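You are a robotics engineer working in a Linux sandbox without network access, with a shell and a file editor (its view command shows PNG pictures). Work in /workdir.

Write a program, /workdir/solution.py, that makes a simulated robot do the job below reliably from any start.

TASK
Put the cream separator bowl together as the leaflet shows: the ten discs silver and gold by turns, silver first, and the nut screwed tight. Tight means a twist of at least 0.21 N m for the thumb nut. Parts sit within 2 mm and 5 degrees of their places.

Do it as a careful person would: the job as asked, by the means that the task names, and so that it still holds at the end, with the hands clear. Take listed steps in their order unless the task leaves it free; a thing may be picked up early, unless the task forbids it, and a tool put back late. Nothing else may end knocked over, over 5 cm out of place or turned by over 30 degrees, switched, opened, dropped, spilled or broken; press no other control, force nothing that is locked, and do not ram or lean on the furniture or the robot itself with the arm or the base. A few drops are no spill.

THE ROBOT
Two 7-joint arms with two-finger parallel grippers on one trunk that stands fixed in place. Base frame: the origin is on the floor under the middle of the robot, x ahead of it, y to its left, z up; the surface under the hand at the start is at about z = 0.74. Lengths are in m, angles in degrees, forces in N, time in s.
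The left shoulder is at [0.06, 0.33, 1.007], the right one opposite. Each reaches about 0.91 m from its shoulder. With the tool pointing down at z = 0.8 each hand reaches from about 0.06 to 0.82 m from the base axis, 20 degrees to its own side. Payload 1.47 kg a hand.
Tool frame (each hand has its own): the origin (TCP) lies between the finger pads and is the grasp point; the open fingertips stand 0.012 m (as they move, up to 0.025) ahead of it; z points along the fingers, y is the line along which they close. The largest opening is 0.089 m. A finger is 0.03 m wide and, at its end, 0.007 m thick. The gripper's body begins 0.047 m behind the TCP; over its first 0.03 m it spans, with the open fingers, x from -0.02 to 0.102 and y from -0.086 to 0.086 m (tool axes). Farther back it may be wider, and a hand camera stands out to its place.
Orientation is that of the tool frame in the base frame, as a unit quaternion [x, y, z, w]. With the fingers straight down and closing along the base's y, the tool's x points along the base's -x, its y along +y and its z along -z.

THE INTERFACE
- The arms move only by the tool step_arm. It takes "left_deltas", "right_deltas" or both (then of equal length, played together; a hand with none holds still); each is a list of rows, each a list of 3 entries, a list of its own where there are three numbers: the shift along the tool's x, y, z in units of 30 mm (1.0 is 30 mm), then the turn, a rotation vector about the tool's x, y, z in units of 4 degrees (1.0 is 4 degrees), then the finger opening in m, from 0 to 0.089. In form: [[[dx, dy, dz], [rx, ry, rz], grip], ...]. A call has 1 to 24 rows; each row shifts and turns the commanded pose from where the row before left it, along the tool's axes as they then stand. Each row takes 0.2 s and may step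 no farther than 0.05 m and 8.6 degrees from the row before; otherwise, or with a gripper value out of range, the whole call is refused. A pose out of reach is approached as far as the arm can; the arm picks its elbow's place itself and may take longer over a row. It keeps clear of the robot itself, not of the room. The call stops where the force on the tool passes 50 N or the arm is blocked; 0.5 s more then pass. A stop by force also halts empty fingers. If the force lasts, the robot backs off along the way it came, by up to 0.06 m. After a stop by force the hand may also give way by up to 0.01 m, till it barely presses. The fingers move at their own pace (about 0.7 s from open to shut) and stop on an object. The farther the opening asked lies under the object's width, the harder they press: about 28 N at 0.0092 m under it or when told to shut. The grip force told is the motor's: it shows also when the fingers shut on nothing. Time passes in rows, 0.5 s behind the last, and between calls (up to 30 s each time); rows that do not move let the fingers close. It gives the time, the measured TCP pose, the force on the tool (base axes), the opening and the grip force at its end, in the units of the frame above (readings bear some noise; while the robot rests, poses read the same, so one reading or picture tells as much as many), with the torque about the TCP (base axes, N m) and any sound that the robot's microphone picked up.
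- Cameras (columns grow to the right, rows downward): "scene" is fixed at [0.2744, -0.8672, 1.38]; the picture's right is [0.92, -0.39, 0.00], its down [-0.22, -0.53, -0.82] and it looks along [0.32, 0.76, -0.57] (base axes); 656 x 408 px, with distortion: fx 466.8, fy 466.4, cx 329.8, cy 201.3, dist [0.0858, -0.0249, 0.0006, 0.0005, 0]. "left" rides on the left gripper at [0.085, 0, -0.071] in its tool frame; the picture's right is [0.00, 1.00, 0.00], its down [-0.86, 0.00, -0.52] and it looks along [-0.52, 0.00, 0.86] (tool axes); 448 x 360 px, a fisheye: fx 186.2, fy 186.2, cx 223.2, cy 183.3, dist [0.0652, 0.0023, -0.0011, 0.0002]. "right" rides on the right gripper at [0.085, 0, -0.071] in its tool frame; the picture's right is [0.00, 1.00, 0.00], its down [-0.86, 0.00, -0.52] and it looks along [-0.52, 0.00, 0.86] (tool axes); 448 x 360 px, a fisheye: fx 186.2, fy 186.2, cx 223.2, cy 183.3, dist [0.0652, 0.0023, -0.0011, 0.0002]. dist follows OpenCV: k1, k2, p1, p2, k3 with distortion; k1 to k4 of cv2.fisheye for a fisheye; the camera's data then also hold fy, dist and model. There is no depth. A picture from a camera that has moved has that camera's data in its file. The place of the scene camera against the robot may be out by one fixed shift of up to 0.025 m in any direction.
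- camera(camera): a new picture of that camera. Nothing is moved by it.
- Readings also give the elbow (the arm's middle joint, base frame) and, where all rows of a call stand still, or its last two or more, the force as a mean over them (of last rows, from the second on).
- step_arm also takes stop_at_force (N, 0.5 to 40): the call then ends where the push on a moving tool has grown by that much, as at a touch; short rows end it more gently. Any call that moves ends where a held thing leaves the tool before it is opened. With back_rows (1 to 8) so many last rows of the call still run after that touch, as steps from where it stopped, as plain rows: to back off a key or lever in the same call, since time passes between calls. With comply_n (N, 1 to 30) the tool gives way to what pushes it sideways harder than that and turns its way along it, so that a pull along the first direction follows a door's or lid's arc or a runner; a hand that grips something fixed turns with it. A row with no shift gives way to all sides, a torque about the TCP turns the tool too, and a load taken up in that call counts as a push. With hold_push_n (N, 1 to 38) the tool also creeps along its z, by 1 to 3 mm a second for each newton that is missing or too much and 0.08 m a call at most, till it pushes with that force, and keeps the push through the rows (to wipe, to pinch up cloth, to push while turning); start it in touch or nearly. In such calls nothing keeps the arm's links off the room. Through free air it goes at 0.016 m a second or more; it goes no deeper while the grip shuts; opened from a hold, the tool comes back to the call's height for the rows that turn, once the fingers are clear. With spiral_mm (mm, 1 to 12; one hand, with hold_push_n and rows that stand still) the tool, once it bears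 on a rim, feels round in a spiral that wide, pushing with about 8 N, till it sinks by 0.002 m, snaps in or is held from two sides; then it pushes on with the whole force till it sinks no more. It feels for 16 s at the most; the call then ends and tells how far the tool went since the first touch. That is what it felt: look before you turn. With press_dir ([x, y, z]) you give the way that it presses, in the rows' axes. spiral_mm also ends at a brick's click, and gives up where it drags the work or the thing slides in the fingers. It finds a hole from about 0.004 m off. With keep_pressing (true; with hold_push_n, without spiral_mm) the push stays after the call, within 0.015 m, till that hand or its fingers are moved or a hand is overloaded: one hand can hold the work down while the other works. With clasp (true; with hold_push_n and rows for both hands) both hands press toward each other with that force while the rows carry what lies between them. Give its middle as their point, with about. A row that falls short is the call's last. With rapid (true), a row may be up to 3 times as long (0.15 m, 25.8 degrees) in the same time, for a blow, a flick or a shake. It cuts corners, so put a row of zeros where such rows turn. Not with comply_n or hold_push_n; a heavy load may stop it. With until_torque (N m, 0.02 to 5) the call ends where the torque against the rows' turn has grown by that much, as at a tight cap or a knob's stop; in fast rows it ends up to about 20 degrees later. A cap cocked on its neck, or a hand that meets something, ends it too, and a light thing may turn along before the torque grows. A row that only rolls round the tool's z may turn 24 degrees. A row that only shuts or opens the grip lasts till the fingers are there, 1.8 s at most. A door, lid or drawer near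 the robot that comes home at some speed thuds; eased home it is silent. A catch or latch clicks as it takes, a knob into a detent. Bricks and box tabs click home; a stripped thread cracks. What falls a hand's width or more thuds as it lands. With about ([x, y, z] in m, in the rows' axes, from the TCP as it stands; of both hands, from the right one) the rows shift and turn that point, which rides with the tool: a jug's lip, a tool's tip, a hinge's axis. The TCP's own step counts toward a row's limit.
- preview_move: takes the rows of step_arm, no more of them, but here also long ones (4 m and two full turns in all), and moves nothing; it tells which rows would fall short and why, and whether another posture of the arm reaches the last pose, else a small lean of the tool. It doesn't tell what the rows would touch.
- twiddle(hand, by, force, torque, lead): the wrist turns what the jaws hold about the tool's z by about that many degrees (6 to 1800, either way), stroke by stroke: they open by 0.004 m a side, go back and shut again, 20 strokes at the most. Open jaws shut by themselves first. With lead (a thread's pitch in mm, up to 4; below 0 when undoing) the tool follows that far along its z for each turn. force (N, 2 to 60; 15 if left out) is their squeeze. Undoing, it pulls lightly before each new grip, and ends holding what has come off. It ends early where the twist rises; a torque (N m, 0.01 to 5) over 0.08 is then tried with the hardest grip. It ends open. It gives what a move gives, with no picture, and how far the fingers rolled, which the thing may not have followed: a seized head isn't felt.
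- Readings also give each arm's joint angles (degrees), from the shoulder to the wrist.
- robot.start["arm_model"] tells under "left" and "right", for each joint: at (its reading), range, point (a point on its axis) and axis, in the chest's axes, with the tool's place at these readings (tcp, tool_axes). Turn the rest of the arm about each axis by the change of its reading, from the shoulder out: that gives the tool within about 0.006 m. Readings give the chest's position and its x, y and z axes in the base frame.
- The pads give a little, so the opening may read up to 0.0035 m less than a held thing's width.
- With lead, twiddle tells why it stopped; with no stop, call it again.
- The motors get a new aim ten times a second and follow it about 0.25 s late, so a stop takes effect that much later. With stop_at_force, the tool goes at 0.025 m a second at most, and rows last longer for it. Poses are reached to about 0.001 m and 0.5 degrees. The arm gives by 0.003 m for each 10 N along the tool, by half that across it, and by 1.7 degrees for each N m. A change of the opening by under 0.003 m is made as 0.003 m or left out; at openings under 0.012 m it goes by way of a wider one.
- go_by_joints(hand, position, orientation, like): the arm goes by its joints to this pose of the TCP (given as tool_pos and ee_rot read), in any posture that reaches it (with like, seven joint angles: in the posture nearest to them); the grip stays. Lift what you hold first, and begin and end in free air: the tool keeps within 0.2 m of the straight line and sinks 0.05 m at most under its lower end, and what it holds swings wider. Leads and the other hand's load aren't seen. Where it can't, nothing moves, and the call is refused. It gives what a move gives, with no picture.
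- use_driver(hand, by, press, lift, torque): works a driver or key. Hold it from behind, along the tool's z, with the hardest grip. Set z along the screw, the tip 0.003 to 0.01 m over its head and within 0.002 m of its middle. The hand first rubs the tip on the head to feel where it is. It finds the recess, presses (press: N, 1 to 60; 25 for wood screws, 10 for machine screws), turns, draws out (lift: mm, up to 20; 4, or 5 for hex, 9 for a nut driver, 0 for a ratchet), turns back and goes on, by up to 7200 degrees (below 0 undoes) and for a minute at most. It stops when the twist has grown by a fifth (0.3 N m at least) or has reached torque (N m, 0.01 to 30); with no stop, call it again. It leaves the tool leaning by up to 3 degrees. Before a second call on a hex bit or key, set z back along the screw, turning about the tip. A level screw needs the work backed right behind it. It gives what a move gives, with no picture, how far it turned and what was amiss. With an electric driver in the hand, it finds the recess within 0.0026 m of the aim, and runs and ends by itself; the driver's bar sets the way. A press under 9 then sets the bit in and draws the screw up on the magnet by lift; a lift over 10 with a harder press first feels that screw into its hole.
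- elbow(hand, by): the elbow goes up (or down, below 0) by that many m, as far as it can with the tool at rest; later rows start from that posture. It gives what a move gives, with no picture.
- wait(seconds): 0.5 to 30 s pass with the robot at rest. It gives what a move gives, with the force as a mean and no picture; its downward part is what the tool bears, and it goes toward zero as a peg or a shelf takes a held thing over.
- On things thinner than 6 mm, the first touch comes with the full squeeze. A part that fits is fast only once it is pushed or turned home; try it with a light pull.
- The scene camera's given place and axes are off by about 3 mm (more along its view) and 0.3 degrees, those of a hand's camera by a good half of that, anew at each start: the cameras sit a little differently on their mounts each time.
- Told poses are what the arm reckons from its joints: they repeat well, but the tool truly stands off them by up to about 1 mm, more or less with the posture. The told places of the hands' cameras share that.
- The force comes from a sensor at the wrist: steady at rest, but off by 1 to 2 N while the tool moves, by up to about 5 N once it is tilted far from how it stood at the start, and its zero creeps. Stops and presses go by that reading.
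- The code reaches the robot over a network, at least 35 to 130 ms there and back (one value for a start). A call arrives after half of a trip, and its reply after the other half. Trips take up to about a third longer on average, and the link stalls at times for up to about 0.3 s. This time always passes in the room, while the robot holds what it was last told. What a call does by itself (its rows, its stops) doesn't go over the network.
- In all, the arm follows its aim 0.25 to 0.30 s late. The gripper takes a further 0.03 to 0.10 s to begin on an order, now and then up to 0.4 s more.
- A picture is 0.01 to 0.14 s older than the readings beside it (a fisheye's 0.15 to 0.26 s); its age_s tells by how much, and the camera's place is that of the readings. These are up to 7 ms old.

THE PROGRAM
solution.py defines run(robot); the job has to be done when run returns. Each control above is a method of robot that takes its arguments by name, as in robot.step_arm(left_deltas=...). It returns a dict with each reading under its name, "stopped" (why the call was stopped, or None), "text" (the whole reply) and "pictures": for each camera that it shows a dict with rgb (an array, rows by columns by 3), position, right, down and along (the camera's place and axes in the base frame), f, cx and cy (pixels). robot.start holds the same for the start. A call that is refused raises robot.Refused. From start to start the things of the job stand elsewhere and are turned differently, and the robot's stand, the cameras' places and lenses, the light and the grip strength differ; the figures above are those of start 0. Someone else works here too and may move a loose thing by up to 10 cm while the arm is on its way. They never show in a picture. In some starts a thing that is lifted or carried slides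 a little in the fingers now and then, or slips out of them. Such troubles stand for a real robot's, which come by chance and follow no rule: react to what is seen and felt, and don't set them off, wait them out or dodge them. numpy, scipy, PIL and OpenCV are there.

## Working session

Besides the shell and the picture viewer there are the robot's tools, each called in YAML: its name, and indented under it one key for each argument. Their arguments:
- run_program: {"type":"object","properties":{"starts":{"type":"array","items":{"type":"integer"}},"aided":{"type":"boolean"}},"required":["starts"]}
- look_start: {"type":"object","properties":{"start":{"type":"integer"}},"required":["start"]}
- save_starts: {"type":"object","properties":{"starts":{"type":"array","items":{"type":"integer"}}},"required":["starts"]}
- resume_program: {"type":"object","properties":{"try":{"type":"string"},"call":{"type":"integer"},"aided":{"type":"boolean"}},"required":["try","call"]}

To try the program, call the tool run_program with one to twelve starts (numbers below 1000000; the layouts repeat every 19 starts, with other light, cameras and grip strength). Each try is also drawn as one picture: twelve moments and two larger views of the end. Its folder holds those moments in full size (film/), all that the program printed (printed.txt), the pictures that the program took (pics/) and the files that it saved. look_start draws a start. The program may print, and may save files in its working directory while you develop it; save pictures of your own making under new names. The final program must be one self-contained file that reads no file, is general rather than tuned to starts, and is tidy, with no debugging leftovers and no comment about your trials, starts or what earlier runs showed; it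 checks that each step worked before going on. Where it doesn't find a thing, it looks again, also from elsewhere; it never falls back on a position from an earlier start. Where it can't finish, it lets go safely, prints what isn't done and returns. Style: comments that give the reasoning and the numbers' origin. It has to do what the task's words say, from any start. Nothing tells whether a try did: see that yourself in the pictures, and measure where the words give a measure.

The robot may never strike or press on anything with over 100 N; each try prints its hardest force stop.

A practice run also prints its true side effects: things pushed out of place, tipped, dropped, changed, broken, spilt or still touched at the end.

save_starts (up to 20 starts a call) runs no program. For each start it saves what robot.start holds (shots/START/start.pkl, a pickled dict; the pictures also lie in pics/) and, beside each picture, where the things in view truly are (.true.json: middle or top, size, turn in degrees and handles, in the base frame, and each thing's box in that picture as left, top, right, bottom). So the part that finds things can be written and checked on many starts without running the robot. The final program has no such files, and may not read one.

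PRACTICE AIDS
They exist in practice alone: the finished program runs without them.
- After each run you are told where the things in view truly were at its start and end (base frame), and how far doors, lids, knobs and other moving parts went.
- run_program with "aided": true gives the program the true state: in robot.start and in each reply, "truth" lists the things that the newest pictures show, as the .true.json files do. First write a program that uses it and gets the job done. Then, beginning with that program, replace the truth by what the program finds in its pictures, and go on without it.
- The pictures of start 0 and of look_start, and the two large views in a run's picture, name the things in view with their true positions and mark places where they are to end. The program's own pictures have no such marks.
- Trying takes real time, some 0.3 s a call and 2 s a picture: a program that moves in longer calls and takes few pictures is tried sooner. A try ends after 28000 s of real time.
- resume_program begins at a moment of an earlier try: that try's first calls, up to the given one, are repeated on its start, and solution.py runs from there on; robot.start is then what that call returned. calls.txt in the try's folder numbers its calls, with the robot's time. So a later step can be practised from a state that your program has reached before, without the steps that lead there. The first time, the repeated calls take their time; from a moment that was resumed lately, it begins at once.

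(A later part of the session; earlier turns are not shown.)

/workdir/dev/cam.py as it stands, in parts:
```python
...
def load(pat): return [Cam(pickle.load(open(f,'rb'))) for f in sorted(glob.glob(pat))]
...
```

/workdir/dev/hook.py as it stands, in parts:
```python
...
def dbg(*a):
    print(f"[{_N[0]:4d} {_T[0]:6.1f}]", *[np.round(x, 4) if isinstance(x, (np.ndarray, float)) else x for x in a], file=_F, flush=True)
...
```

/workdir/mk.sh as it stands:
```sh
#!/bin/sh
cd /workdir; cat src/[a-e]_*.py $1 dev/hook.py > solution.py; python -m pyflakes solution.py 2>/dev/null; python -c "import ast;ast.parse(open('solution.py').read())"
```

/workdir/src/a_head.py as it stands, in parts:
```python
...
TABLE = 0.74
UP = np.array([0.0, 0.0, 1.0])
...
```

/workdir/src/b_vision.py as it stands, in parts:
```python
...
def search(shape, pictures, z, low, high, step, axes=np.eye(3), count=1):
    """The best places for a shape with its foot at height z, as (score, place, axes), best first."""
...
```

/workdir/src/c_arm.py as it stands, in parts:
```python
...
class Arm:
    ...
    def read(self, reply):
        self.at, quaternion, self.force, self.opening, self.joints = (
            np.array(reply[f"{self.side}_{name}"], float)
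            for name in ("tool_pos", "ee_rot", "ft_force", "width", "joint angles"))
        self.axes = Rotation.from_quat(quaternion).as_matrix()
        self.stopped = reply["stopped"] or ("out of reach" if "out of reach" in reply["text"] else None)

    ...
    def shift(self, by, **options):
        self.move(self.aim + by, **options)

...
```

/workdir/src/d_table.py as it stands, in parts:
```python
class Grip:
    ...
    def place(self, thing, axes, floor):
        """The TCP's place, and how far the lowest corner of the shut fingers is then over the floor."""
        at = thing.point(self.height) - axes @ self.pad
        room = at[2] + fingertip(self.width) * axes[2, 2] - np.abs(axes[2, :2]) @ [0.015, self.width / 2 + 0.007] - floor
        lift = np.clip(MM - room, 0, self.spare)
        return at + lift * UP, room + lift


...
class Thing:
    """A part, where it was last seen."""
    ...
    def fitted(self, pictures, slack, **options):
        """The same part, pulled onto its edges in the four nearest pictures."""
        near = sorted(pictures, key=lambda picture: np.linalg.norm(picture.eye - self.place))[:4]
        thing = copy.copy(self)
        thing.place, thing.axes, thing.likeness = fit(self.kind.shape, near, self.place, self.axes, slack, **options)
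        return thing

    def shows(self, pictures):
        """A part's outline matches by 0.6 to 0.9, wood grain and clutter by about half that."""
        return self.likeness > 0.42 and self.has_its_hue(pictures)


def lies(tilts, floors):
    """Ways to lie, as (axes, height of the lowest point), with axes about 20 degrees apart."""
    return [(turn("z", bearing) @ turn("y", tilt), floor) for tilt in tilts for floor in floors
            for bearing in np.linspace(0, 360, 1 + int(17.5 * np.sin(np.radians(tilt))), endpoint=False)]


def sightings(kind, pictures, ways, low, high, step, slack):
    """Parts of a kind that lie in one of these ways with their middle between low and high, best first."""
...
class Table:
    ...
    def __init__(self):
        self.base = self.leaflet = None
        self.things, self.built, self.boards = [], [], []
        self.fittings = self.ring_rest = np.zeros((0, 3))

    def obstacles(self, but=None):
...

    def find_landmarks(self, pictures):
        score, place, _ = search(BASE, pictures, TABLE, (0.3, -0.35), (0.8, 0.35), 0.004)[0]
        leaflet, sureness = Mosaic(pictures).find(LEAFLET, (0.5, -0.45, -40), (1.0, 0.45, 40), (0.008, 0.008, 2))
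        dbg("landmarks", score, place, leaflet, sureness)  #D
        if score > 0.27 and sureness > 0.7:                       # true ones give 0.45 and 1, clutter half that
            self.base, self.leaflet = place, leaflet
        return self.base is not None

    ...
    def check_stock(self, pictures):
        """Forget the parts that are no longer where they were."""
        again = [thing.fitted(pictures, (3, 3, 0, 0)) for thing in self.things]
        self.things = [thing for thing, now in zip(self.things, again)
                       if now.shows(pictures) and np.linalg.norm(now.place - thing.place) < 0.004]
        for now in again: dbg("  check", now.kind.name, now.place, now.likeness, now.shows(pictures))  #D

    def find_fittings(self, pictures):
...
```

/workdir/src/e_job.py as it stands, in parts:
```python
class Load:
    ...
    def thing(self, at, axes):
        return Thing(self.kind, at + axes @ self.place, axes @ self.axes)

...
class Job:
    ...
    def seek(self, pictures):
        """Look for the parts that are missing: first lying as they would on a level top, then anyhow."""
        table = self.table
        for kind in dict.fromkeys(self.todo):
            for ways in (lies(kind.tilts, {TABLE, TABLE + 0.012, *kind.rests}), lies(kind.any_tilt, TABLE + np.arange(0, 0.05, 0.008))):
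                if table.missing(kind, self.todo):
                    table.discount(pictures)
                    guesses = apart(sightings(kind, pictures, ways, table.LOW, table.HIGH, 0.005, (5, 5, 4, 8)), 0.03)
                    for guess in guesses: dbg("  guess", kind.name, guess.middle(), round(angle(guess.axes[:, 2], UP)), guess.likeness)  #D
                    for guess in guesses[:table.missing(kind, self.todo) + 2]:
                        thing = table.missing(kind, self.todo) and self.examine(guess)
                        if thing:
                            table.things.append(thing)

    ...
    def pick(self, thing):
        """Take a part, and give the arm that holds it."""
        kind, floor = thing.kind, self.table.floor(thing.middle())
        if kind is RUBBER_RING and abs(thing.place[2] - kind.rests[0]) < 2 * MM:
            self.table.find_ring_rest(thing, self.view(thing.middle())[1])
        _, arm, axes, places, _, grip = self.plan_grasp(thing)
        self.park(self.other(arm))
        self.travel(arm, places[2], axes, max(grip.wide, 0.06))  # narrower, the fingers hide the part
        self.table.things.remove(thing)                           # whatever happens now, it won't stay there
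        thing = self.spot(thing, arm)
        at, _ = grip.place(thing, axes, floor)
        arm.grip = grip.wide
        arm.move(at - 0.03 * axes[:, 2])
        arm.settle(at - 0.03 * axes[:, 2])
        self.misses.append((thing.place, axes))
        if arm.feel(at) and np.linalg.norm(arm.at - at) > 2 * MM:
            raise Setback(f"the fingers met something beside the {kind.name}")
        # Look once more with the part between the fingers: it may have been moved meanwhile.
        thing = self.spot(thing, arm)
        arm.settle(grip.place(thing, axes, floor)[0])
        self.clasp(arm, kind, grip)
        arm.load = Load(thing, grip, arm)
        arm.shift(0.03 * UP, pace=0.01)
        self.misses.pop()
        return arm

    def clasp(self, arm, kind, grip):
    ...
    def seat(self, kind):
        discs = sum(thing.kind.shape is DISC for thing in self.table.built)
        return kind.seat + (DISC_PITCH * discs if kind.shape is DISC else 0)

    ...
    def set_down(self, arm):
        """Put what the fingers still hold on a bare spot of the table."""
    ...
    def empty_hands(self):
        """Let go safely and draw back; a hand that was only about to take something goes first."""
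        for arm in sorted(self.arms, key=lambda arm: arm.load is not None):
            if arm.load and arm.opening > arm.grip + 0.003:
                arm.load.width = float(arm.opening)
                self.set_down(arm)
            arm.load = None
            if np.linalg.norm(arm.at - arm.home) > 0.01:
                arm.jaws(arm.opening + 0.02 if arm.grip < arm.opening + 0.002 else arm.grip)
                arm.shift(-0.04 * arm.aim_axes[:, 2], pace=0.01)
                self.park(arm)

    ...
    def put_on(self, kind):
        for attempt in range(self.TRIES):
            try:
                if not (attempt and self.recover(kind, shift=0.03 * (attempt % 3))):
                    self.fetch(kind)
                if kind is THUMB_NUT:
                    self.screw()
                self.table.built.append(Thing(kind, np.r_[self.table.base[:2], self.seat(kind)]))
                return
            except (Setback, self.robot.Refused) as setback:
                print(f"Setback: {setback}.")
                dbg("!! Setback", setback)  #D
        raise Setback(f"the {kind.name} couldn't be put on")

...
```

run_program:
  starts: [40]
  aided: true

```text
start 40: the program ran to its end; ended at 1233 s after 745 calls; force stops 0; side effects: none; picture: runs/023_start40/film.png
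truly, at the start (base frame, m): rubber ring middle [0.68, -0.005, 0.757], turned -104.0 degrees; disc carrier middle [0.646, 0.126, 0.769], turned 6.0 degrees; silver disc middle [0.428, 0.355, 0.771], turned -90.0 degrees; gold disc middle [0.479, -0.137, 0.771], turned -99.0 degrees; silver disc middle [0.428, 0.269, 0.771], turned -90.0 degrees; gold disc middle [0.466, -0.222, 0.771], turned -99.0 degrees; silver disc middle [0.428, 0.183, 0.771], turned -90.0 degrees; gold disc middle [0.453, -0.307, 0.771], turned -99.0 degrees; silver disc middle [0.512, 0.354, 0.771], turned -90.0 degrees; gold disc middle [0.562, -0.15, 0.771], turned -99.0 degrees; silver disc middle [0.512, 0.268, 0.771], turned -90.0 degrees; gold disc middle [0.549, -0.235, 0.771], turned -99.0 degrees; necked disc middle [0.512, 0.182, 0.777], turned -90.0 degrees; bowl hood middle [0.715, -0.161, 0.775], turned -82.0 degrees; thumb nut middle [0.747, -0.285, 0.747], turned 51.0 degrees; peg board middle [0.47, 0.269, 0.763], turned -90.0 degrees
truly, at the end (base frame, m): rubber ring middle [0.51, 0.0, 0.777], turned -107.0 degrees; necked disc middle [0.51, 0.0, 0.825], turned -90.0 degrees; bowl hood middle [0.509, 0.0, 0.814], turned -81.0 degrees; thumb nut middle [0.51, 0.0, 0.857], turned 76.0 degrees; peg board middle [0.47, 0.269, 0.763], turned -90.0 degrees; peg board middle [0.508, -0.228, 0.763], turned -99.0 degrees
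Setback: the bowl hood left the fingers.
The bowl is together and the nut is tight.
```

```bash
cd /workdir && cut -c1-190 runs/023_start40/log.txt | sed -n '19,52p;/PART necked/,$p'
```

```text
[  68  123.2]   boards [ 0.4676  0.2682 89.7273] [ 0.5069 -0.2279 81.75  ]
[  68  123.2] PART rubber ring
[  68  123.2]   plan a close view right yaw 180 slant 15  cost 2.25
[  68  123.2]    unwind [-141.5   30.4  140.   127.6  -19.4   77.2  107.1]
[  85  174.7]   rest [6.80800e-01 3.70000e-03 7.63864e+01] 0.874
[  85  174.7]   plan the rubber ring right yaw 256 slant 35  cost 1.93
[  89  181.9]   spot rubber ring [ 0.6796 -0.0031  0.756 ] moved [0.4 0.3 0. ] 0.9172 [-0.29  0.74 -0.04] TRUE d=[ 0.4 -1.9 -0.5] tilt=0
[  98  191.4]   spot rubber ring [ 0.6791 -0.0033  0.756 ] moved [-0.6 -0.2  0. ] 0.9033 [-0.9   0.65 -0.09] TRUE d=[ 0.9 -1.7 -0.5] tilt=0
[ 104  197.3]   grip 0.0062 [ 1.  -0.5  0.1]
[ 105  199.0]   plan the spindle right yaw 256 slant 35  cost 0.01
[ 109  204.2]   held [ 0.2 -0.7  0.1] tilt [0.5 2.1 0.4] 0.9003 0.0062  TRUE d=[-0.7  0.1 -0.7] tilt=1
[ 112  209.6]   held [ 0.2 -1.   0.1] tilt [0.4 0.9 0.3] 0.793 0.0062  TRUE d=[-0.9 -0.4 -1.2] tilt=1
[ 115  213.8]    < right stopped in row 7 (right hand): TOUCH;  [] [0.5442, -0.0116, 0.8152] [0.7, 0.1, 0.4] 0.0062
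[ 116  214.7]   down True foot-seat 14.9 [ 1.  -0.4  0.2] 0.0062 TRUE d=[-1.5  0.4 -1.8] tilt=1
[ 118  218.0]   plan a close view right yaw 270 slant 0  cost 1.36
[ 131  230.9]   seated rubber ring True [-0.5 -0.5  0. ] [-1.3 -1. ] 0.8696 [-0.63  0.66 -0.07] TRUE d=[-0.  -1.1 -0.5] tilt=0
[ 131  230.9] PART disc carrier
[ 131  230.9]   plan the disc carrier left yaw 285 slant 0  cost 0.01
[ 134  241.5]    unwind [-141.8   30.1  140.2  127.3  -19.    77.3  106.9]
[ 139  250.9]   spot disc carrier [0.6455 0.1283 0.74  ] moved [1.1 0.  0. ] 0.6 [ 0.17 -0.1  -0.07] TRUE d=[ 0.5 -2.3 -0.5] tilt=0
[ 148  259.8]   spot disc carrier [0.6458 0.1285 0.74  ] moved [0.4 0.2 0. ] 0.736 [ 0.07 -0.1  -0.09] TRUE d=[ 0.2 -2.5 -0.5] tilt=0
[ 154  265.7]   grip 0.0207 [-0.1 -0.2 -0.3]
[ 155  267.4]   plan the spindle left yaw 285 slant 0  cost 0.0
[ 159  272.9]   held [ 0.6  0.3 -0.7] tilt [-0.1  0.3  0. ] 0.6895 0.0207  TRUE d=[-1.7 -0.3  0.5] tilt=0
[ 168  288.0]    < left stopped in row 9 (left hand): TOUCH;  [] [0.5096, 0.0014, 0.8385] [0.1, 0.1, 0.3] 0.0207
[ 168  288.0]   down True foot-seat 0.2 [0.1 0.1 0.3] 0.0207 TRUE d=[-2.9 -0.2 -0.4] tilt=0
[ 171  290.0]   seated disc carrier True [-0.1 -0.5  1.1] [0.4 0.3] 0.5398 [ 0.19 -0.11 -0.14] TRUE d=[ 0.5 -3.4 -0.5] tilt=0
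[ 172  292.1] PART silver disc
[ 172  292.1]   plan the silver disc left yaw 225 slant 0  cost 1.15
[ 176  299.0]   spot silver disc [0.427  0.1842 0.763 ] moved [1.1 0.4 0. ] 0.779 [-0.07 -0.05 -0.09] TRUE d=[ 1.  -1.2 -0.5] tilt=0
[ 182  304.9]   spot silver disc [0.4275 0.1846 0.763 ] moved [0.5 0.4 0. ] 0.7981 [-0.1  -0.08 -0.12] TRUE d=[ 0.5 -1.6 -0.5] tilt=0
[ 185  308.2]   grip 0.0597 [-0.2  0.   0.5]
[ 186  309.9]   plan the spindle left yaw 225 slant 0  cost 0.0
[ 190  315.2]   held [-1.1 -1.2  0.2] tilt [0.2 1.  0. ] 0.8171 0.0597  TRUE d=[-2.   0.7 -0.7] tilt=1
[ 500  722.8] PART necked disc
[ 500  722.8]   plan the necked disc left yaw 270 slant 0  cost 0.5
[ 506  733.4]   spot necked disc [0.5109 0.1843 0.761 ] moved [1.1 0.3 0. ] 0.7367 [-0.56  0.84  0.05] TRUE d=[ 1.1 -2.3 -0.5] tilt=0
[ 515  741.9]   spot necked disc [0.5116 0.1846 0.761 ] moved [0.7 0.4 0. ] 0.7706 [-0.64  0.77  0.02] TRUE d=[ 0.4 -2.6 -0.5] tilt=0
[ 521  747.7]   grip 0.0265 [-0.4 -0.7 -0.3]
[ 522  749.4]   plan the spindle left yaw 270 slant 0  cost 0.0
[ 526  754.8]   held [-0.3  0.   0.5] tilt [-0.5  0.3  0. ] 0.748 0.0265  TRUE d=[-1.7  0.5  0.8] tilt=0
[ 535  767.6]   down True foot-seat -0.2 [-1.9  0.5  5. ] 0.0265 TRUE d=[-2.1  0.3  0.3] tilt=0
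[ 538  770.1]   seated necked disc True [-0.1 -0.1  0.1] [ 0.3 -0.9] 0.6126 [-0.69  0.76 -0.01] TRUE d=[ 0.5 -2.4  0.5] tilt=0
[ 539  772.1] PART bowl hood
[ 539  772.1]   plan the bowl hood right yaw 75 slant 8  cost 0.33
[ 545  783.0]   spot bowl hood [ 0.7152 -0.159   0.74  ] moved [0.3 0.7 0. ] 0.671 [-0.14 -0.09 -0.08] TRUE d=[-0.2 -2.  -0.5] tilt=0
[ 551  789.1]   spot bowl hood [ 0.7155 -0.1589  0.74  ] moved [0.3 0.1 0. ] 0.6149 [-0.15 -0.11 -0.12] TRUE d=[-0.5 -2.1 -0.5] tilt=0
[ 557  794.8]   grip 0.0367 [ 0.3  0.1 -0.1]
[ 558  796.3]    < right stopped in row 5 (right hand): the held thing left the tool; the commanded pose is now the measured one [] [0.7145, -0.162, 0.8552] [0.3, 0.2, -0.2] 0.0261
[ 558  796.3] !! Setback the bowl hood left the fingers
[ 562  804.7]   plan a close view left yaw 270 slant 0  cost 1.67
[ 573  817.9]    lag left [0.9425 0.8582 2.3   ] 0.2807 [ 20.7  15.4  25.6 104.3  -7.2  61.9 139.2]
[ 577  820.8]   seated bowl hood False [-0.5  1.8  2.2] [ 0.3 -1. ] 0.5078 [-0.46  0.52 -0.04] TRUE d=[ 207.5 -164.4  -39.5] tilt=0
[ 613  864.3]   check thumb nut [ 0.7469 -0.2839  0.74  ] 0.7999 True
[ 613  864.3]   boards [ 0.4677  0.2694 89.7656] [ 0.5073 -0.2274 81.4756]
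[ 613  864.3]   guess bowl hood [ 0.7177 -0.1611  0.7742] 1 0.6323
[ 613  864.3]   guess bowl hood [0.5032 0.0076 0.7751] 174 0.4581
[ 613  864.3]   plan a close view right yaw 150 slant 15  cost 2.04
[ 629  911.5]   examine bowl hood [ 0.717  -0.1614  0.7755] tilt 0 low 0.7397 0.7164 TRUE d=[ 0.  -0.6 -0.5] tilt=0
[ 629  911.5]   plan the bowl hood right yaw 120 slant 8  cost 0.4
[ 633  929.1]   spot bowl hood [ 0.717  -0.1616  0.74  ] moved [-0.2 -0.3  0. ] 0.6845 [-0.25 -0.08 -0.04] TRUE d=[-0.  -0.4 -0.5] tilt=0
[ 639  935.2]   spot bowl hood [ 0.7169 -0.161   0.74  ] moved [-0.2  0.6  0. ] 0.7117 [-0.25 -0.11 -0.11] TRUE d=[ 0.1 -1.  -0.5] tilt=0
[ 645  941.1]   grip 0.0367 [ 0.7 -0.1 -0.1]
[ 646  942.8]   plan the spindle right yaw 120 slant 8  cost 0.0
[ 650  949.1]   held [-0.2 -1.  -1. ] tilt [0.4 0.  0.1] 0.7787 0.0367  TRUE d=[ 0.1 -0.1  0.2] tilt=0
[ 659  963.8]   down True foot-seat 0.2 [-2.  -1.6  4.6] 0.0367 TRUE d=[0.6 0.6 0.8] tilt=0
[ 662  966.1]   seated bowl hood False [ 0.  -0.9 -3.2] [-1.3  2.2] 0.6849 [-0.25 -0.16 -0.12] TRUE d=[-1.  -1.1  0.5] tilt=0
[ 663  968.0]   plan a close view right yaw 120 slant 0  cost 1.3
[ 676  979.9]   seated bowl hood True [ 0.1 -0.9  0.5] [-1.  1.] 0.7001 [-0.22 -0.08 -0.09] TRUE d=[-1.  -1.1  0.5] tilt=0
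[ 676  979.9] PART thumb nut
[ 676  979.9]   plan the thumb nut right yaw 60 slant 8  cost 0.69
[ 680  986.3]   spot thumb nut [ 0.7478 -0.2834  0.74  ] moved [0.9 0.3 0. ] 0.8512 [-0.43  0.18  1.1 ] TRUE d=[-0.8 -1.6  0. ] tilt=0
[ 689  994.9]   spot thumb nut [ 0.748 -0.283  0.74 ] moved [0.3 0.5 0. ] 0.8711 [-0.43  0.15  0.89] TRUE d=[-1. -2.  0.] tilt=0
[ 692  997.9]   grip 0.0316 [ 0.7  0.5 -0.7]
[ 693  999.6]   plan the spindle right yaw 80 slant 8  cost 0.06
[ 697 1007.0]   held [ 0.7 -0.2 -0.8] tilt [ 0.7 -0.  -0.1] 0.8655 0.0316  TRUE d=[ 1.9  0.1 -0.2] tilt=0
[ 705 1016.3]    < right stopped in row 3 (right hand): TOUCH;  [] [0.5096, -0.001, 0.8894] [0.7, -0.3, -0.7] 0.0316
[ 705 1016.3]   down True foot-seat 11.0 [ 0.7 -0.3 -0.7] 0.0316 TRUE d=[ 1.1 -0.1  0.9] tilt=0
[ 708 1018.3]   seated thumb nut True [ 0.1  0.1 11.1] [ 0.2 -0.4] 0.8199 [0.15 0.   0.61] TRUE d=[-0.  -1.1 10. ] tilt=0
[ 713 1027.8]   seated thumb nut True [-0.2 -0.2 10.7] [0.6 0.5] 0.8174 [0.05 0.06 0.78] TRUE d=[-0.  -1.1 10. ] tilt=0
[ 720 1099.1]    < right  ['fingers rolled: 1060.0', 'strokes: 7'] [0.5104, 0.0003, 0.8847] [0.4, 0.4, -0.4] 0.0484
[ 722 1100.0]   seated thumb nut True [-0.  -0.   5.8] [ 0.3 -0.6] 0.8281 [-0.26  0.11  0.76] TRUE d=[-0.  -1.1  5. ] tilt=0
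[ 729 1168.0]    < right  ['fingers rolled: 900.0', 'strokes: 6'] [0.5102, 0.0003, 0.8795] [0.3, 0.2, -1.0] 0.0484
[ 731 1168.9]   seated thumb nut True [0.1 0.1 1.3] [-0.1 -0.6] 0.8026 [-0.25  0.11  0.74] TRUE d=[-0.  -1.1  1. ] tilt=0
[ 738 1220.2]    < right the twist at the wrist rose to the torque asked for ['fingers rolled: 263.0', 'strokes: 6'] [0.51, 0.0003, 0.8796] [0.5, -0.2, -0.9] 0.0468
[ 740 1221.0]   seated thumb nut True [0.  0.1 0.6] [0.4 0. ] 0.7892 [0.07 0.05 0.72] TRUE d=[-0.  -1.1  0. ] tilt=0
[ 745 1233.4] cpu 299.9793
```

```bash
cd /workdir && cat > dev/sub.py <<'E'
def sub(f,*pairs):
    p='/workdir/src/'+f; s=open(p).read()
    for a,b in zip(pairs[::2],pairs[1::2]):
        assert s.count(a)==1,(s.count(a),a)
        s=s.replace(a,b)
    open(p,'w').write(s)
E
python - <<'E'
exec(open('dev/sub.py').read())
sub('d_table.py','''        self.things, self.built, self.boards = [], [], []
''','''        self.things, self.built, self.boards = [], [], []
        self.traces = collections.defaultdict(list)               # by kind: where missing parts last were
''','''        again = [thing.fitted(pictures, (3, 3, 0, 0)) for thing in self.things]
        self.things = [thing for thing, now in zip(self.things, again)
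                       if now.shows(pictures) and np.linalg.norm(now.place - thing.place) < 0.004]
        for now in again: dbg("  check", now.kind.name, now.place, now.likeness, now.shows(pictures))  #D
''','''        for thing in list(self.things):
            now = thing.fitted(pictures, (3, 3, 0, 0))
            if not now.shows(pictures) or np.linalg.norm(now.place - thing.place) > 0.004:
                dbg("!! gone", now.kind.name, now.place, now.place - thing.place, now.likeness)  #D
                self.forget(thing)
''','''    def find_landmarks(self''','''    def forget(self, thing):
        self.things.remove(thing)
        self.traces[thing.kind].append(thing.place[:2])

    def hunts(self, kind):
        """Where and how to look for a missing part, the likeliest first: within 0.15 m of its traces,
        lying as on a level top; there, leaning anyhow on what is up to 48 mm high; everywhere."""
        level = lies(kind.tilts, {TABLE, TABLE + 0.012, *kind.rests})
        if self.traces[kind]:
            low, high = np.min(self.traces[kind], axis=0) - 0.15, np.max(self.traces[kind], axis=0) + 0.15
            yield level, low, high
            yield lies(kind.any_tilt, TABLE + np.arange(0, 0.05, 0.008)), low, high
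        yield level, self.LOW, self.HIGH

    def find_landmarks(self''')
sub('e_job.py','''        """Look for the parts that are missing: first lying as they would on a level top, then anyhow."""''','''        """Look for the parts that are missing, and have a close look at what could be one."""''',
'''            for ways in (lies(kind.tilts, {TABLE, TABLE + 0.012, *kind.rests}), lies(kind.any_tilt, TABLE + np.arange(0, 0.05, 0.008))):''','''            for hunt in table.hunts(kind):''',
"sightings(kind, pictures, ways, table.LOW, table.HIGH, 0.005, (5, 5, 4, 8))","sightings(kind, pictures, *hunt, 0.005, (5, 5, 4, 8))",
"self.table.things.remove(thing)                           # whatever","self.table.forget(thing)                                  # whatever",
'''                self.set_down(arm)
            arm.load = None
''','''                self.set_down(arm)
            if arm.load:
                self.table.traces[arm.load.kind].append(arm.at[:2])
            arm.load = None
''','''                self.table.built.append(Thing(kind, np.r_[self.table.base[:2], self.seat(kind)]))
''','''                self.table.built.append(Thing(kind, np.r_[self.table.base[:2], self.seat(kind)]))
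                self.table.traces[kind].clear()
''','''        arm.shift(0.03 * UP, pace=0.01)
        self.misses.pop()
''','''        arm.shift(0.03 * UP, pace=0.01)
        dbg("  lifted", arm.opening, arm.force)  #D
        self.misses.pop()
''')
E
cat > dev/anom.py <<'E'
"""print only the unusual lines of run logs"""
import sys,re,numpy as np
for d in sys.argv[1:]:
    L=open(d+'/log.txt').read().split('\n'); print('==',d.split('/')[-1],L[-2][:30]); cur=''
    for l in L:
        show=False
        if '] PART' in l: cur=l; continue
        if any(k in l for k in('SLID','SPIRAL','tight','Trace','Error','thud','heard','False','!!','examine','guess','offered')): show=True
        m=re.search(r'TRUE d=\[([^\]]*)\] tilt=(\d+)',l)
        if m:
            v=np.array(m.group(1).split(),float)
            if ('held' in l or 'seated' in l or 'spot' in l) and 'thumb' not in l and (np.abs(v).max()>3.6 or int(m.group(2))>4): show=True
        m=re.search(r'moved \[([^\]]*)\]',l)
        if m and np.abs(np.array(m.group(1).split(),float)).max()>4: show=True
        m=re.search(r'cost ([\d.]+)',l)
        if m and float(m.group(1))>5: show=True
        if '   <' in l and not('TOUCH' in l and "[]" in l) and 'fingers rolled' not in l: show=True
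        if show:
            if cur: print(cur[:70]); cur=''
            print(re.sub(r' +',' ',l)[:190])
E
./mk.sh
```

```text
(no output)
```

run_program:
  starts: [41,45,46,48,49,50]
  aided: true

```text
start 41: the program ran to its end; ended at 1022 s after 620 calls; force stops 0; side effects: none; picture: runs/024_start41/film.png
truly, at the start (base frame, m): rubber ring middle [0.704, -0.086, 0.757], turned -100.0 degrees; disc carrier middle [0.737, 0.27, 0.769], turned 10.0 degrees; silver disc middle [0.503, 0.243, 0.771], turned -73.0 degrees; gold disc middle [0.53, -0.212, 0.771], turned -112.0 degrees; silver disc middle [0.528, 0.16, 0.771], turned -73.0 degrees; gold disc middle [0.497, -0.292, 0.771], turned -112.0 degrees; silver disc middle [0.552, 0.078, 0.771], turned -73.0 degrees; gold disc middle [0.464, -0.371, 0.771], turned -112.0 degrees; silver disc middle [0.584, 0.266, 0.771], turned -73.0 degrees; gold disc middle [0.608, -0.244, 0.771], turned -112.0 degrees; silver disc middle [0.608, 0.184, 0.771], turned -73.0 degrees; gold disc middle [0.575, -0.324, 0.771], turned -112.0 degrees; necked disc middle [0.633, 0.102, 0.777], turned -73.0 degrees; bowl hood middle [0.75, -0.211, 0.775], turned 62.0 degrees; thumb nut middle [0.782, -0.353, 0.747], turned -43.0 degrees; peg board middle [0.536, -0.308, 0.763], turned -112.0 degrees
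truly, at the end (base frame, m): rubber ring middle [0.61, -0.05, 0.777], turned -100.0 degrees; disc carrier middle [0.61, -0.05, 0.807], turned 9.0 degrees; silver disc middle [0.611, -0.05, 0.807], turned -73.0 degrees; gold disc middle [0.611, -0.05, 0.792], turned -119.0 degrees; silver disc middle [0.611, -0.05, 0.795], turned -75.0 degrees; gold disc middle [0.611, -0.05, 0.804], turned -116.0 degrees; silver disc middle [0.611, -0.05, 0.789], turned -74.0 degrees; gold disc middle [0.611, -0.05, 0.798], turned -118.0 degrees; silver disc middle [0.611, -0.05, 0.801], turned -74.0 degrees; gold disc middle [0.611, -0.05, 0.81], turned -114.0 degrees; necked disc middle [0.61, -0.05, 0.825], turned -74.0 degrees; bowl hood middle [0.61, -0.05, 0.814], turned 82.0 degrees; thumb nut middle [0.61, -0.05, 0.857], turned -17.0 degrees; peg board middle [0.536, -0.308, 0.763], turned -112.0 degrees; peg board middle [0.568, 0.172, 0.763], turned -73.0 degrees
The bowl is together and the nut is tight.

start 45: the program ran to its end; ended at 1214 s after 781 calls; force stops 0; side effects: none; picture: runs/024_start45/film.png
truly, at the start (base frame, m): rubber ring middle [0.673, 0.016, 0.757], turned -91.0 degrees; disc carrier middle [0.735, 0.367, 0.769], turned 149.0 degrees; silver disc middle [0.519, 0.326, 0.771], turned -80.0 degrees; gold disc middle [0.519, -0.147, 0.771], turned -95.0 degrees; silver disc middle [0.534, 0.241, 0.771], turned -80.0 degrees; gold disc middle [0.511, -0.232, 0.771], turned -95.0 degrees; silver disc middle [0.549, 0.157, 0.771], turned -80.0 degrees; gold disc middle [0.504, -0.318, 0.771], turned -95.0 degrees; silver disc middle [0.602, 0.341, 0.771], turned -80.0 degrees; gold disc middle [0.602, -0.154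, 0.771], turned -95.0 degrees; silver disc middle [0.617, 0.256, 0.771], turned -80.0 degrees; gold disc middle [0.595, -0.24, 0.771], turned -95.0 degrees; necked disc middle [0.632, 0.171, 0.777], turned -80.0 degrees; bowl hood middle [0.712, -0.364, 0.775], turned 158.0 degrees; thumb nut middle [0.822, -0.263, 0.747], turned -108.0 degrees; peg board middle [0.575, 0.249, 0.763], turned -80.0 degrees
truly, at the end (base frame, m): bowl hood middle [0.56, 0.0, 0.814], turned 157.0 degrees; thumb nut middle [0.56, 0.0, 0.857], turned -104.0 degrees; peg board middle [0.553, -0.236, 0.763], turned -95.0 degrees; peg board middle [0.575, 0.249, 0.763], turned -80.0 degrees
Setback: the thumb nut left the fingers.
The bowl is together and the nut is tight.

start 46: the program ran to its end; ended at 165 s after 86 calls; force stops 0; side effects: none; picture: runs/024_start46/film.png
truly, at the start (base frame, m): rubber ring middle [0.645, -0.023, 0.757], turned -65.0 degrees; disc carrier middle [0.657, 0.285, 0.769], turned 118.0 degrees; silver disc middle [0.405, 0.228, 0.771], turned -78.0 degrees; gold disc middle [0.432, -0.262, 0.771], turned -118.0 degrees; silver disc middle [0.423, 0.144, 0.771], turned -78.0 degrees; gold disc middle [0.391, -0.338, 0.771], turned -118.0 degrees; silver disc middle [0.44, 0.059, 0.771], turned -78.0 degrees; gold disc middle [0.35, -0.414, 0.771], turned -118.0 degrees; silver disc middle [0.488, 0.245, 0.771], turned -78.0 degrees; gold disc middle [0.506, -0.302, 0.771], turned -118.0 degrees; silver disc middle [0.505, 0.161, 0.771], turned -78.0 degrees; gold disc middle [0.465, -0.378, 0.771], turned -118.0 degrees; necked disc middle [0.523, 0.076, 0.777], turned -78.0 degrees; bowl hood middle [0.673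, -0.241, 0.775], turned -73.0 degrees; thumb nut middle [0.632, -0.327, 0.747], turned 95.0 degrees; peg board middle [0.428, -0.358, 0.763], turned -118.0 degrees
truly, at the end (base frame, m): rubber ring middle [0.645, -0.023, 0.757], turned -65.0 degrees; disc carrier middle [0.657, 0.285, 0.769], turned 118.0 degrees; silver disc middle [0.405, 0.228, 0.771], turned -78.0 degrees; gold disc middle [0.432, -0.262, 0.771], turned -118.0 degrees; silver disc middle [0.423, 0.144, 0.771], turned -78.0 degrees; gold disc middle [0.391, -0.338, 0.771], turned -118.0 degrees; silver disc middle [0.44, 0.059, 0.771], turned -78.0 degrees; gold disc middle [0.35, -0.414, 0.771], turned -118.0 degrees; silver disc middle [0.488, 0.245, 0.771], turned -78.0 degrees; gold disc middle [0.506, -0.302, 0.771], turned -118.0 degrees; silver disc middle [0.505, 0.161, 0.771], turned -78.0 degrees; gold disc middle [0.465, -0.378, 0.771], turned -118.0 degrees; necked disc middle [0.523, 0.076, 0.777], turned -78.0 degrees; bowl hood middle [0.673, -0.241, 0.775], turned -73.0 degrees; thumb nut middle [0.632, -0.327, 0.747], turned 95.0 degrees; ring rest middle [0.645, -0.023, 0.748], turned -65.0 degrees
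Setback: the right hand was held up: out of reach.
Setback: the right hand was held up: out of reach.
Setback: the right hand was held up: out of reach.
Setback: the right hand was held up: out of reach.
Setback: the right hand was held up: out of reach.
Setback: the right hand was held up: out of reach.
Setback: the right hand was held up: out of reach.
Setback: the right hand was held up: out of reach.
Not done: the rubber ring couldn't be put on. Still to go on: rubber ring, disc carrier, silver disc, gold disc, silver disc, gold disc, silver disc, gold disc, silver disc, gold disc, silver disc, gold disc, necked disc, bowl hood, thumb nut.

start 48: the program ran to its end; ended at 185 s after 102 calls; force stops 0; side effects: none; picture: runs/024_start48/film.png
truly, at the start (base frame, m): rubber ring middle [0.698, 0.026, 0.757], turned -113.0 degrees; disc carrier middle [0.672, 0.144, 0.769], turned 43.0 degrees; silver disc middle [0.429, 0.305, 0.771], turned -79.0 degrees; gold disc middle [0.492, -0.134, 0.771], turned -119.0 degrees; silver disc middle [0.446, 0.221, 0.771], turned -79.0 degrees; gold disc middle [0.45, -0.209, 0.771], turned -119.0 degrees; silver disc middle [0.462, 0.137, 0.771], turned -79.0 degrees; gold disc middle [0.409, -0.284, 0.771], turned -119.0 degrees; silver disc middle [0.511, 0.322, 0.771], turned -79.0 degrees; gold disc middle [0.565, -0.174, 0.771], turned -119.0 degrees; silver disc middle [0.528, 0.237, 0.771], turned -79.0 degrees; gold disc middle [0.524, -0.249, 0.771], turned -119.0 degrees; necked disc middle [0.545, 0.153, 0.777], turned -79.0 degrees; bowl hood middle [0.708, -0.358, 0.775], turned 83.0 degrees; thumb nut middle [0.676, -0.225, 0.747], turned -123.0 degrees; peg board middle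 [0.487, -0.229, 0.763], turned -119.0 degrees
truly, at the end (base frame, m): rubber ring middle [0.698, 0.026, 0.757], turned -113.0 degrees; disc carrier middle [0.672, 0.144, 0.769], turned 43.0 degrees; silver disc middle [0.429, 0.305, 0.771], turned -79.0 degrees; gold disc middle [0.492, -0.134, 0.771], turned -119.0 degrees; silver disc middle [0.446, 0.221, 0.771], turned -79.0 degrees; gold disc middle [0.45, -0.209, 0.771], turned -119.0 degrees; silver disc middle [0.462, 0.137, 0.771], turned -79.0 degrees; gold disc middle [0.409, -0.284, 0.771], turned -119.0 degrees; silver disc middle [0.511, 0.322, 0.771], turned -79.0 degrees; gold disc middle [0.565, -0.174, 0.771], turned -119.0 degrees; silver disc middle [0.528, 0.237, 0.771], turned -79.0 degrees; gold disc middle [0.524, -0.249, 0.771], turned -119.0 degrees; necked disc middle [0.545, 0.153, 0.777], turned -79.0 degrees; bowl hood middle [0.708, -0.358, 0.775], turned 83.0 degrees; thumb nut middle [0.676, -0.225, 0.747], turned -123.0 degrees; peg board middle [0.487, 0.229, 0.763], turned -79.0 degrees
Setback: the right hand was held up: out of reach.
Setback: the right hand was held up: out of reach.
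Setback: the right hand was held up: out of reach.
Setback: the right hand was held up: out of reach.
Setback: the right hand was held up: out of reach.
Setback: the right hand was held up: out of reach.
Setback: the right hand was held up: out of reach.
Setback: the right hand was held up: out of reach.
Not done: the rubber ring couldn't be put on. Still to go on: rubber ring, disc carrier, silver disc, gold disc, silver disc, gold disc, silver disc, gold disc, silver disc, gold disc, silver disc, gold disc, necked disc, bowl hood, thumb nut.

start 49: the program ran to its end; ended at 163 s after 86 calls; force stops 0; side effects: none; picture: runs/024_start49/film.png
truly, at the start (base frame, m): rubber ring middle [0.723, 0.044, 0.757], turned -75.0 degrees; disc carrier middle [0.451, 0.187, 0.769], turned 108.0 degrees; silver disc middle [0.623, 0.349, 0.771], turned -85.0 degrees; gold disc middle [0.604, -0.106, 0.771], turned -93.0 degrees; silver disc middle [0.63, 0.264, 0.771], turned -85.0 degrees; gold disc middle [0.599, -0.192, 0.771], turned -93.0 degrees; silver disc middle [0.638, 0.178, 0.771], turned -85.0 degrees; gold disc middle [0.595, -0.278, 0.771], turned -93.0 degrees; silver disc middle [0.706, 0.357, 0.771], turned -85.0 degrees; gold disc middle [0.688, -0.111, 0.771], turned -93.0 degrees; silver disc middle [0.714, 0.271, 0.771], turned -85.0 degrees; gold disc middle [0.683, -0.197, 0.771], turned -93.0 degrees; necked disc middle [0.722, 0.185, 0.777], turned -85.0 degrees; bowl hood middle [0.812, -0.141, 0.775], turned 179.0 degrees; thumb nut middle [0.765, -0.335, 0.747], turned -116.0 degrees; peg board middle [0.641, -0.195, 0.763], turned -93.0 degrees
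truly, at the end (base frame, m): rubber ring middle [0.723, 0.044, 0.757], turned -75.0 degrees; disc carrier middle [0.451, 0.187, 0.769], turned 108.0 degrees; silver disc middle [0.623, 0.349, 0.771], turned -85.0 degrees; gold disc middle [0.604, -0.106, 0.771], turned -93.0 degrees; silver disc middle [0.63, 0.264, 0.771], turned -85.0 degrees; gold disc middle [0.599, -0.192, 0.771], turned -93.0 degrees; silver disc middle [0.638, 0.178, 0.771], turned -85.0 degrees; gold disc middle [0.595, -0.278, 0.771], turned -93.0 degrees; silver disc middle [0.706, 0.357, 0.771], turned -85.0 degrees; gold disc middle [0.688, -0.111, 0.771], turned -93.0 degrees; silver disc middle [0.714, 0.271, 0.771], turned -85.0 degrees; gold disc middle [0.683, -0.197, 0.771], turned -93.0 degrees; necked disc middle [0.722, 0.185, 0.777], turned -85.0 degrees; bowl hood middle [0.812, -0.141, 0.775], turned 179.0 degrees; thumb nut middle [0.765, -0.335, 0.747], turned -116.0 degrees; ring rest middle [0.723, 0.044, 0.748], turned -75.0 degrees
Setback: the right hand was held up: out of reach.
Setback: the right hand was held up: out of reach.
Setback: the right hand was held up: out of reach.
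Setback: the right hand was held up: out of reach.
Setback: the right hand was held up: out of reach.
Setback: the right hand was held up: out of reach.
Setback: the right hand was held up: out of reach.
Setback: the right hand was held up: out of reach.
Not done: the rubber ring couldn't be put on. Still to go on: rubber ring, disc carrier, silver disc, gold disc, silver disc, gold disc, silver disc, gold disc, silver disc, gold disc, silver disc, gold disc, necked disc, bowl hood, thumb nut.

start 50: the program ran to its end; ended at 1080 s after 645 calls; force stops 0; side effects: none; picture: runs/024_start50/film.png
truly, at the start (base frame, m): rubber ring middle [0.701, -0.076, 0.757], turned -61.0 degrees; disc carrier middle [0.427, 0.121, 0.769], turned 36.0 degrees; silver disc middle [0.61, 0.199, 0.771], turned -66.0 degrees; gold disc middle [0.461, -0.288, 0.771], turned -76.0 degrees; silver disc middle [0.645, 0.12, 0.771], turned -66.0 degrees; gold disc middle [0.481, -0.372, 0.771], turned -76.0 degrees; silver disc middle [0.679, 0.042, 0.771], turned -66.0 degrees; gold disc middle [0.502, -0.455, 0.771], turned -76.0 degrees; silver disc middle [0.687, 0.233, 0.771], turned -66.0 degrees; gold disc middle [0.543, -0.268, 0.771], turned -76.0 degrees; silver disc middle [0.722, 0.154, 0.771], turned -66.0 degrees; gold disc middle [0.563, -0.352, 0.771], turned -76.0 degrees; necked disc middle [0.756, 0.075, 0.777], turned -66.0 degrees; bowl hood middle [0.723, -0.503, 0.775], turned -129.0 degrees; thumb nut middle [0.731, -0.393, 0.747], turned 13.0 degrees; peg board middle [0.522, -0.362, 0.763], turned -76.0 degrees
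truly, at the end (base frame, m): rubber ring middle [0.56, -0.1, 0.777], turned -67.0 degrees; disc carrier middle [0.561, -0.1, 0.807], turned 26.0 degrees; gold disc middle [0.561, -0.1, 0.798], turned -74.0 degrees; silver disc middle [0.561, -0.099, 0.789], turned -64.0 degrees; gold disc middle [0.561, -0.099, 0.792], turned -77.0 degrees; silver disc middle [0.561, -0.1, 0.801], turned -76.0 degrees; gold disc middle [0.561, -0.1, 0.804], turned -58.0 degrees; necked disc middle [0.56, -0.1, 0.825], turned -67.0 degrees; bowl hood middle [0.56, -0.099, 0.814], turned -132.0 degrees; thumb nut middle [0.56, -0.1, 0.857], turned 16.0 degrees; peg board middle [0.522, -0.362, 0.763], turned -76.0 degrees
The bowl is together and the nut is tight.
```

```bash
cd /workdir && for s in 46 48 49; do sed -n '/PART rubber/,$p' runs/024_start$s/log.txt | head -9 | cut -c1-330; done; python dev/anom.py runs/024_start4[15] runs/024_start50; grep -h lifted runs/024_start41/log.txt | cut -c14-60 | tr '\n' ';'
```

```text
[  68  113.8] PART rubber ring
[  68  113.8]   plan a close view right yaw 210 slant 0  cost 1.86
[  68  113.8]    unwind [-136.7   32.2  136.8  127.2  -21.8   78.3  109.5]
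[  69  144.6]    tight way False 0.012 2
[  70  149.9]    < right  ['right hand out of reach, approached as far as the arm can: row 23 (row 23: the arm is stretched; short by 0.011 m and 3.0 degrees)'] [0.6524, -0.0276, 1.0299] [0.2, 0.3, 0.0] 0.0888
[  70  149.9] !! Setback the right hand was held up: out of reach
[  72  151.6]    < right  ['right hand out of reach, approached as far as the arm can: row 2 (row 2: the arm is stretched; short by 0.004 m and 0.0 degrees)'] [0.652, -0.0283, 1.0338] [0.2, 0.0, -0.5] 0.0888
[  72  151.6] !! Setback the right hand was held up: out of reach
[  74  153.5]    < right  ['right hand out of reach, approached as far as the arm can: row 3 (row 3: the arm is stretched; short by 0.008 m and 0.0 degrees)'] [0.6507, -0.03, 1.0407] [0.5, 0.0, -0.5] 0.0888
[  82  161.0] PART rubber ring
[  82  161.0]   plan a close view left yaw 150 slant 15  cost 2.28
[  82  161.0]    tight way False 0.012 2
[  83  167.9]    lag right [-2.5908 -0.0855  0.    ] 0.5125 [-161.7  -56.9  163.3   20.7   14.5  102.7   72.4]
[  84  169.0]    lag right [-2.8908 -0.7855 -1.    ] 0.4132 [-161.3  -56.1  162.9   22.4   14.6  102.    72.2]
[  86  170.9]    < right  ['right hand out of reach, approached as far as the arm can: row 1 (row 1: the arm is stretched; short by 0.006 m and 0.0 degrees)'] [0.7049, -0.1554, 1.029] [0.3, -0.3, 0.4] 0.0889
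[  86  170.9] !! Setback the right hand was held up: out of reach
[  88  172.7]    < right  ['right hand out of reach, approached as far as the arm can: row 2 (row 2: the arm is stretched; short by 0.006 m and 0.0 degrees)'] [0.704, -0.1557, 1.0314] [0.3, -0.1, 0.3] 0.0889
[  88  172.7] !! Setback the right hand was held up: out of reach
[  68  112.5] PART rubber ring
[  68  112.5]   plan a close view right yaw 210 slant 15  cost 2.28
[  68  112.5]    tight way False 0.012 2
[  70  145.9]    < right  ['right hand out of reach, approached as far as the arm can: row 2 (row 2: the arm is stretched; short by 0.005 m and 1.0 degrees)'] [0.7057, 0.0258, 1.0305] [-0.2, -0.1, -0.8] 0.0889
[  70  145.9] !! Setback the right hand was held up: out of reach
[  72  148.7]    < right  ['right hand out of reach, approached as far as the arm can: row 5 (row 5: joint 3 at its end (1 is at the shoulder); short by 0.008 m and 0.0 degrees)'] [0.6973, 0.0206, 1.0579] [-0.5, -0.1, -0.8] 0.0889
[  72  148.7] !! Setback the right hand was held up: out of reach
[  74  150.8]    < right  ['right hand out of reach, approached as far as the arm can: row 3 (row 3: joint 3 at its end (1 is at the shoulder); short by 0.009 m and 0.0 degrees)'] [0.6934, 0.0189, 1.0696] [-0.4, 0.0, -1.4] 0.0889
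[  74  150.8] !! Setback the right hand was held up: out of reach
== 024_start41 [ 620 1021.7] cpu 47.0082
[ 133  221.6] PART disc carrier
[ 136 232.1] tight way False 0.012 2
[ 196  309.1] PART gold disc
[ 196 309.1] tight way False 0.012 2
[ 266  397.9] PART gold disc
[ 266 397.9] tight way False 0.012 2
[ 336  487.6] PART gold disc
[ 336 487.6] tight way False 0.012 2
[ 396  572.2] PART gold disc
[ 396 572.2] tight way False 0.012 2
[ 460  656.6] PART gold disc
[ 460 656.6] tight way False 0.012 2
[ 532  751.2] PART bowl hood
[ 532 751.2] tight way False 0.012 2
== 024_start45 [ 781 1213.5] cpu 60.2262
[ 132  217.9] PART disc carrier
[ 164 260.4] down False foot-seat 70.2 [1.5 1.3 3.5] 0.0204 TRUE d=[ 0.4 -0.6 0.6] tilt=0
[ 175 271.5] SPIRAL -1.1
[ 176 296.2] < left ['the left tool went since the first touch: [0.0007, 0.0011, -0.0011]'] [0.5598, 0.0025, 0.837] [-1.2, -0.2, 8.1] 0.0204
[ 620  849.0] PART thumb nut
[ 638 873.7] < right stopped in row 6 (right hand): the held thing left the tool; the commanded pose is now the measured one ['heard: thud'] [0.812, -0.2716, 0.9126] [-0.2, -0.2, -0.8] 0.021
[ 638 873.7] !! Setback the thumb nut left the fingers
[ 656 899.4] seated thumb nut False [-2.1 0.1 -2.5] [0. 0.6] 0.3464 [ 0.05 -0.1 -0.09] TRUE d=[ 255.6 -255.2 -110. ] tilt=0
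[ 696 944.0] guess thumb nut [ 0.8157 -0.2551 0.7454] 1 0.7737
[ 713 972.3] examine thumb nut [ 0.8154 -0.2547 0.7466] tilt 1 low 0.7393 0.9033 TRUE d=[-0.4 -0.3 0.4] tilt=0
== 024_start50 [ 645 1080.4] cpu 45.8209
[  68  120.7] PART rubber ring
[ 85 166.7] tight way False 0.012 2
[ 496  715.0] PART necked disc
[ 518 746.2] held [-2. -0.4 2.7] tilt [-5.8 1.6 -1.3] 0.7264 0.0269 SLID TRUE d=[ 0.5 -0.3 0.2] tilt=0
[ 522 749.4] held [-1. -0.7 0.6] tilt [-1.2 -0.3 -0.2] 0.7133 0.0269 TRUE d=[ 0.8 0.2 -2.8] tilt=6
[ 535  766.7] PART bowl hood
[ 560 806.6] SPIRAL -2.2
[ 561 824.9] < right ['the right tool went since the first touch: [-0.0009, 0.0006, -0.0018]'] [0.559, -0.0949, 0.8621] [4.4, -3.1, 2.6] 0.0368
[ 565 828.8] seated bowl hood False [ 0. -1. -3.6] [-0.4 2.9] 0.6874 [-0.24 -0.14 -0.16] TRUE d=[-0.8 -0.6 0.5] tilt=0
   lifted 0.006 [ 0.1 -0.4 -0.4];   lifted 0.0208 [-0.2  0.3 -0.8];   lifted 0.0595 [-0.2  0.  -0.6];   lifted 0.0592 [ 0.5 -0.2 -0.1];   lifted 0.0595 [ 0.   0.4 -0.3];   lifted 0.0592 [ 0.3 -0.2  0.2];   lifted 0.0595 [-0.1  0.3 -0.4];   lifted 0.0592 [ 0.3 -0.2 -0.1];   lifted 0.0595 [ 0.2  0.4 -1.1];   lifted 0.0592 [0.4 0.  0. ];   lifted 0.0595 [-0.1  0.3 -0.6];   lifted 0.0592 [ 0.4  0.1 -0.1];   lifted 0.0264 [ 0.3  0.4 -0.4];   lifted 0.0367 [ 0.2 -0.3 -1.3];   lifted 0.0319 [ 0.7  0.1 -0.7];
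```

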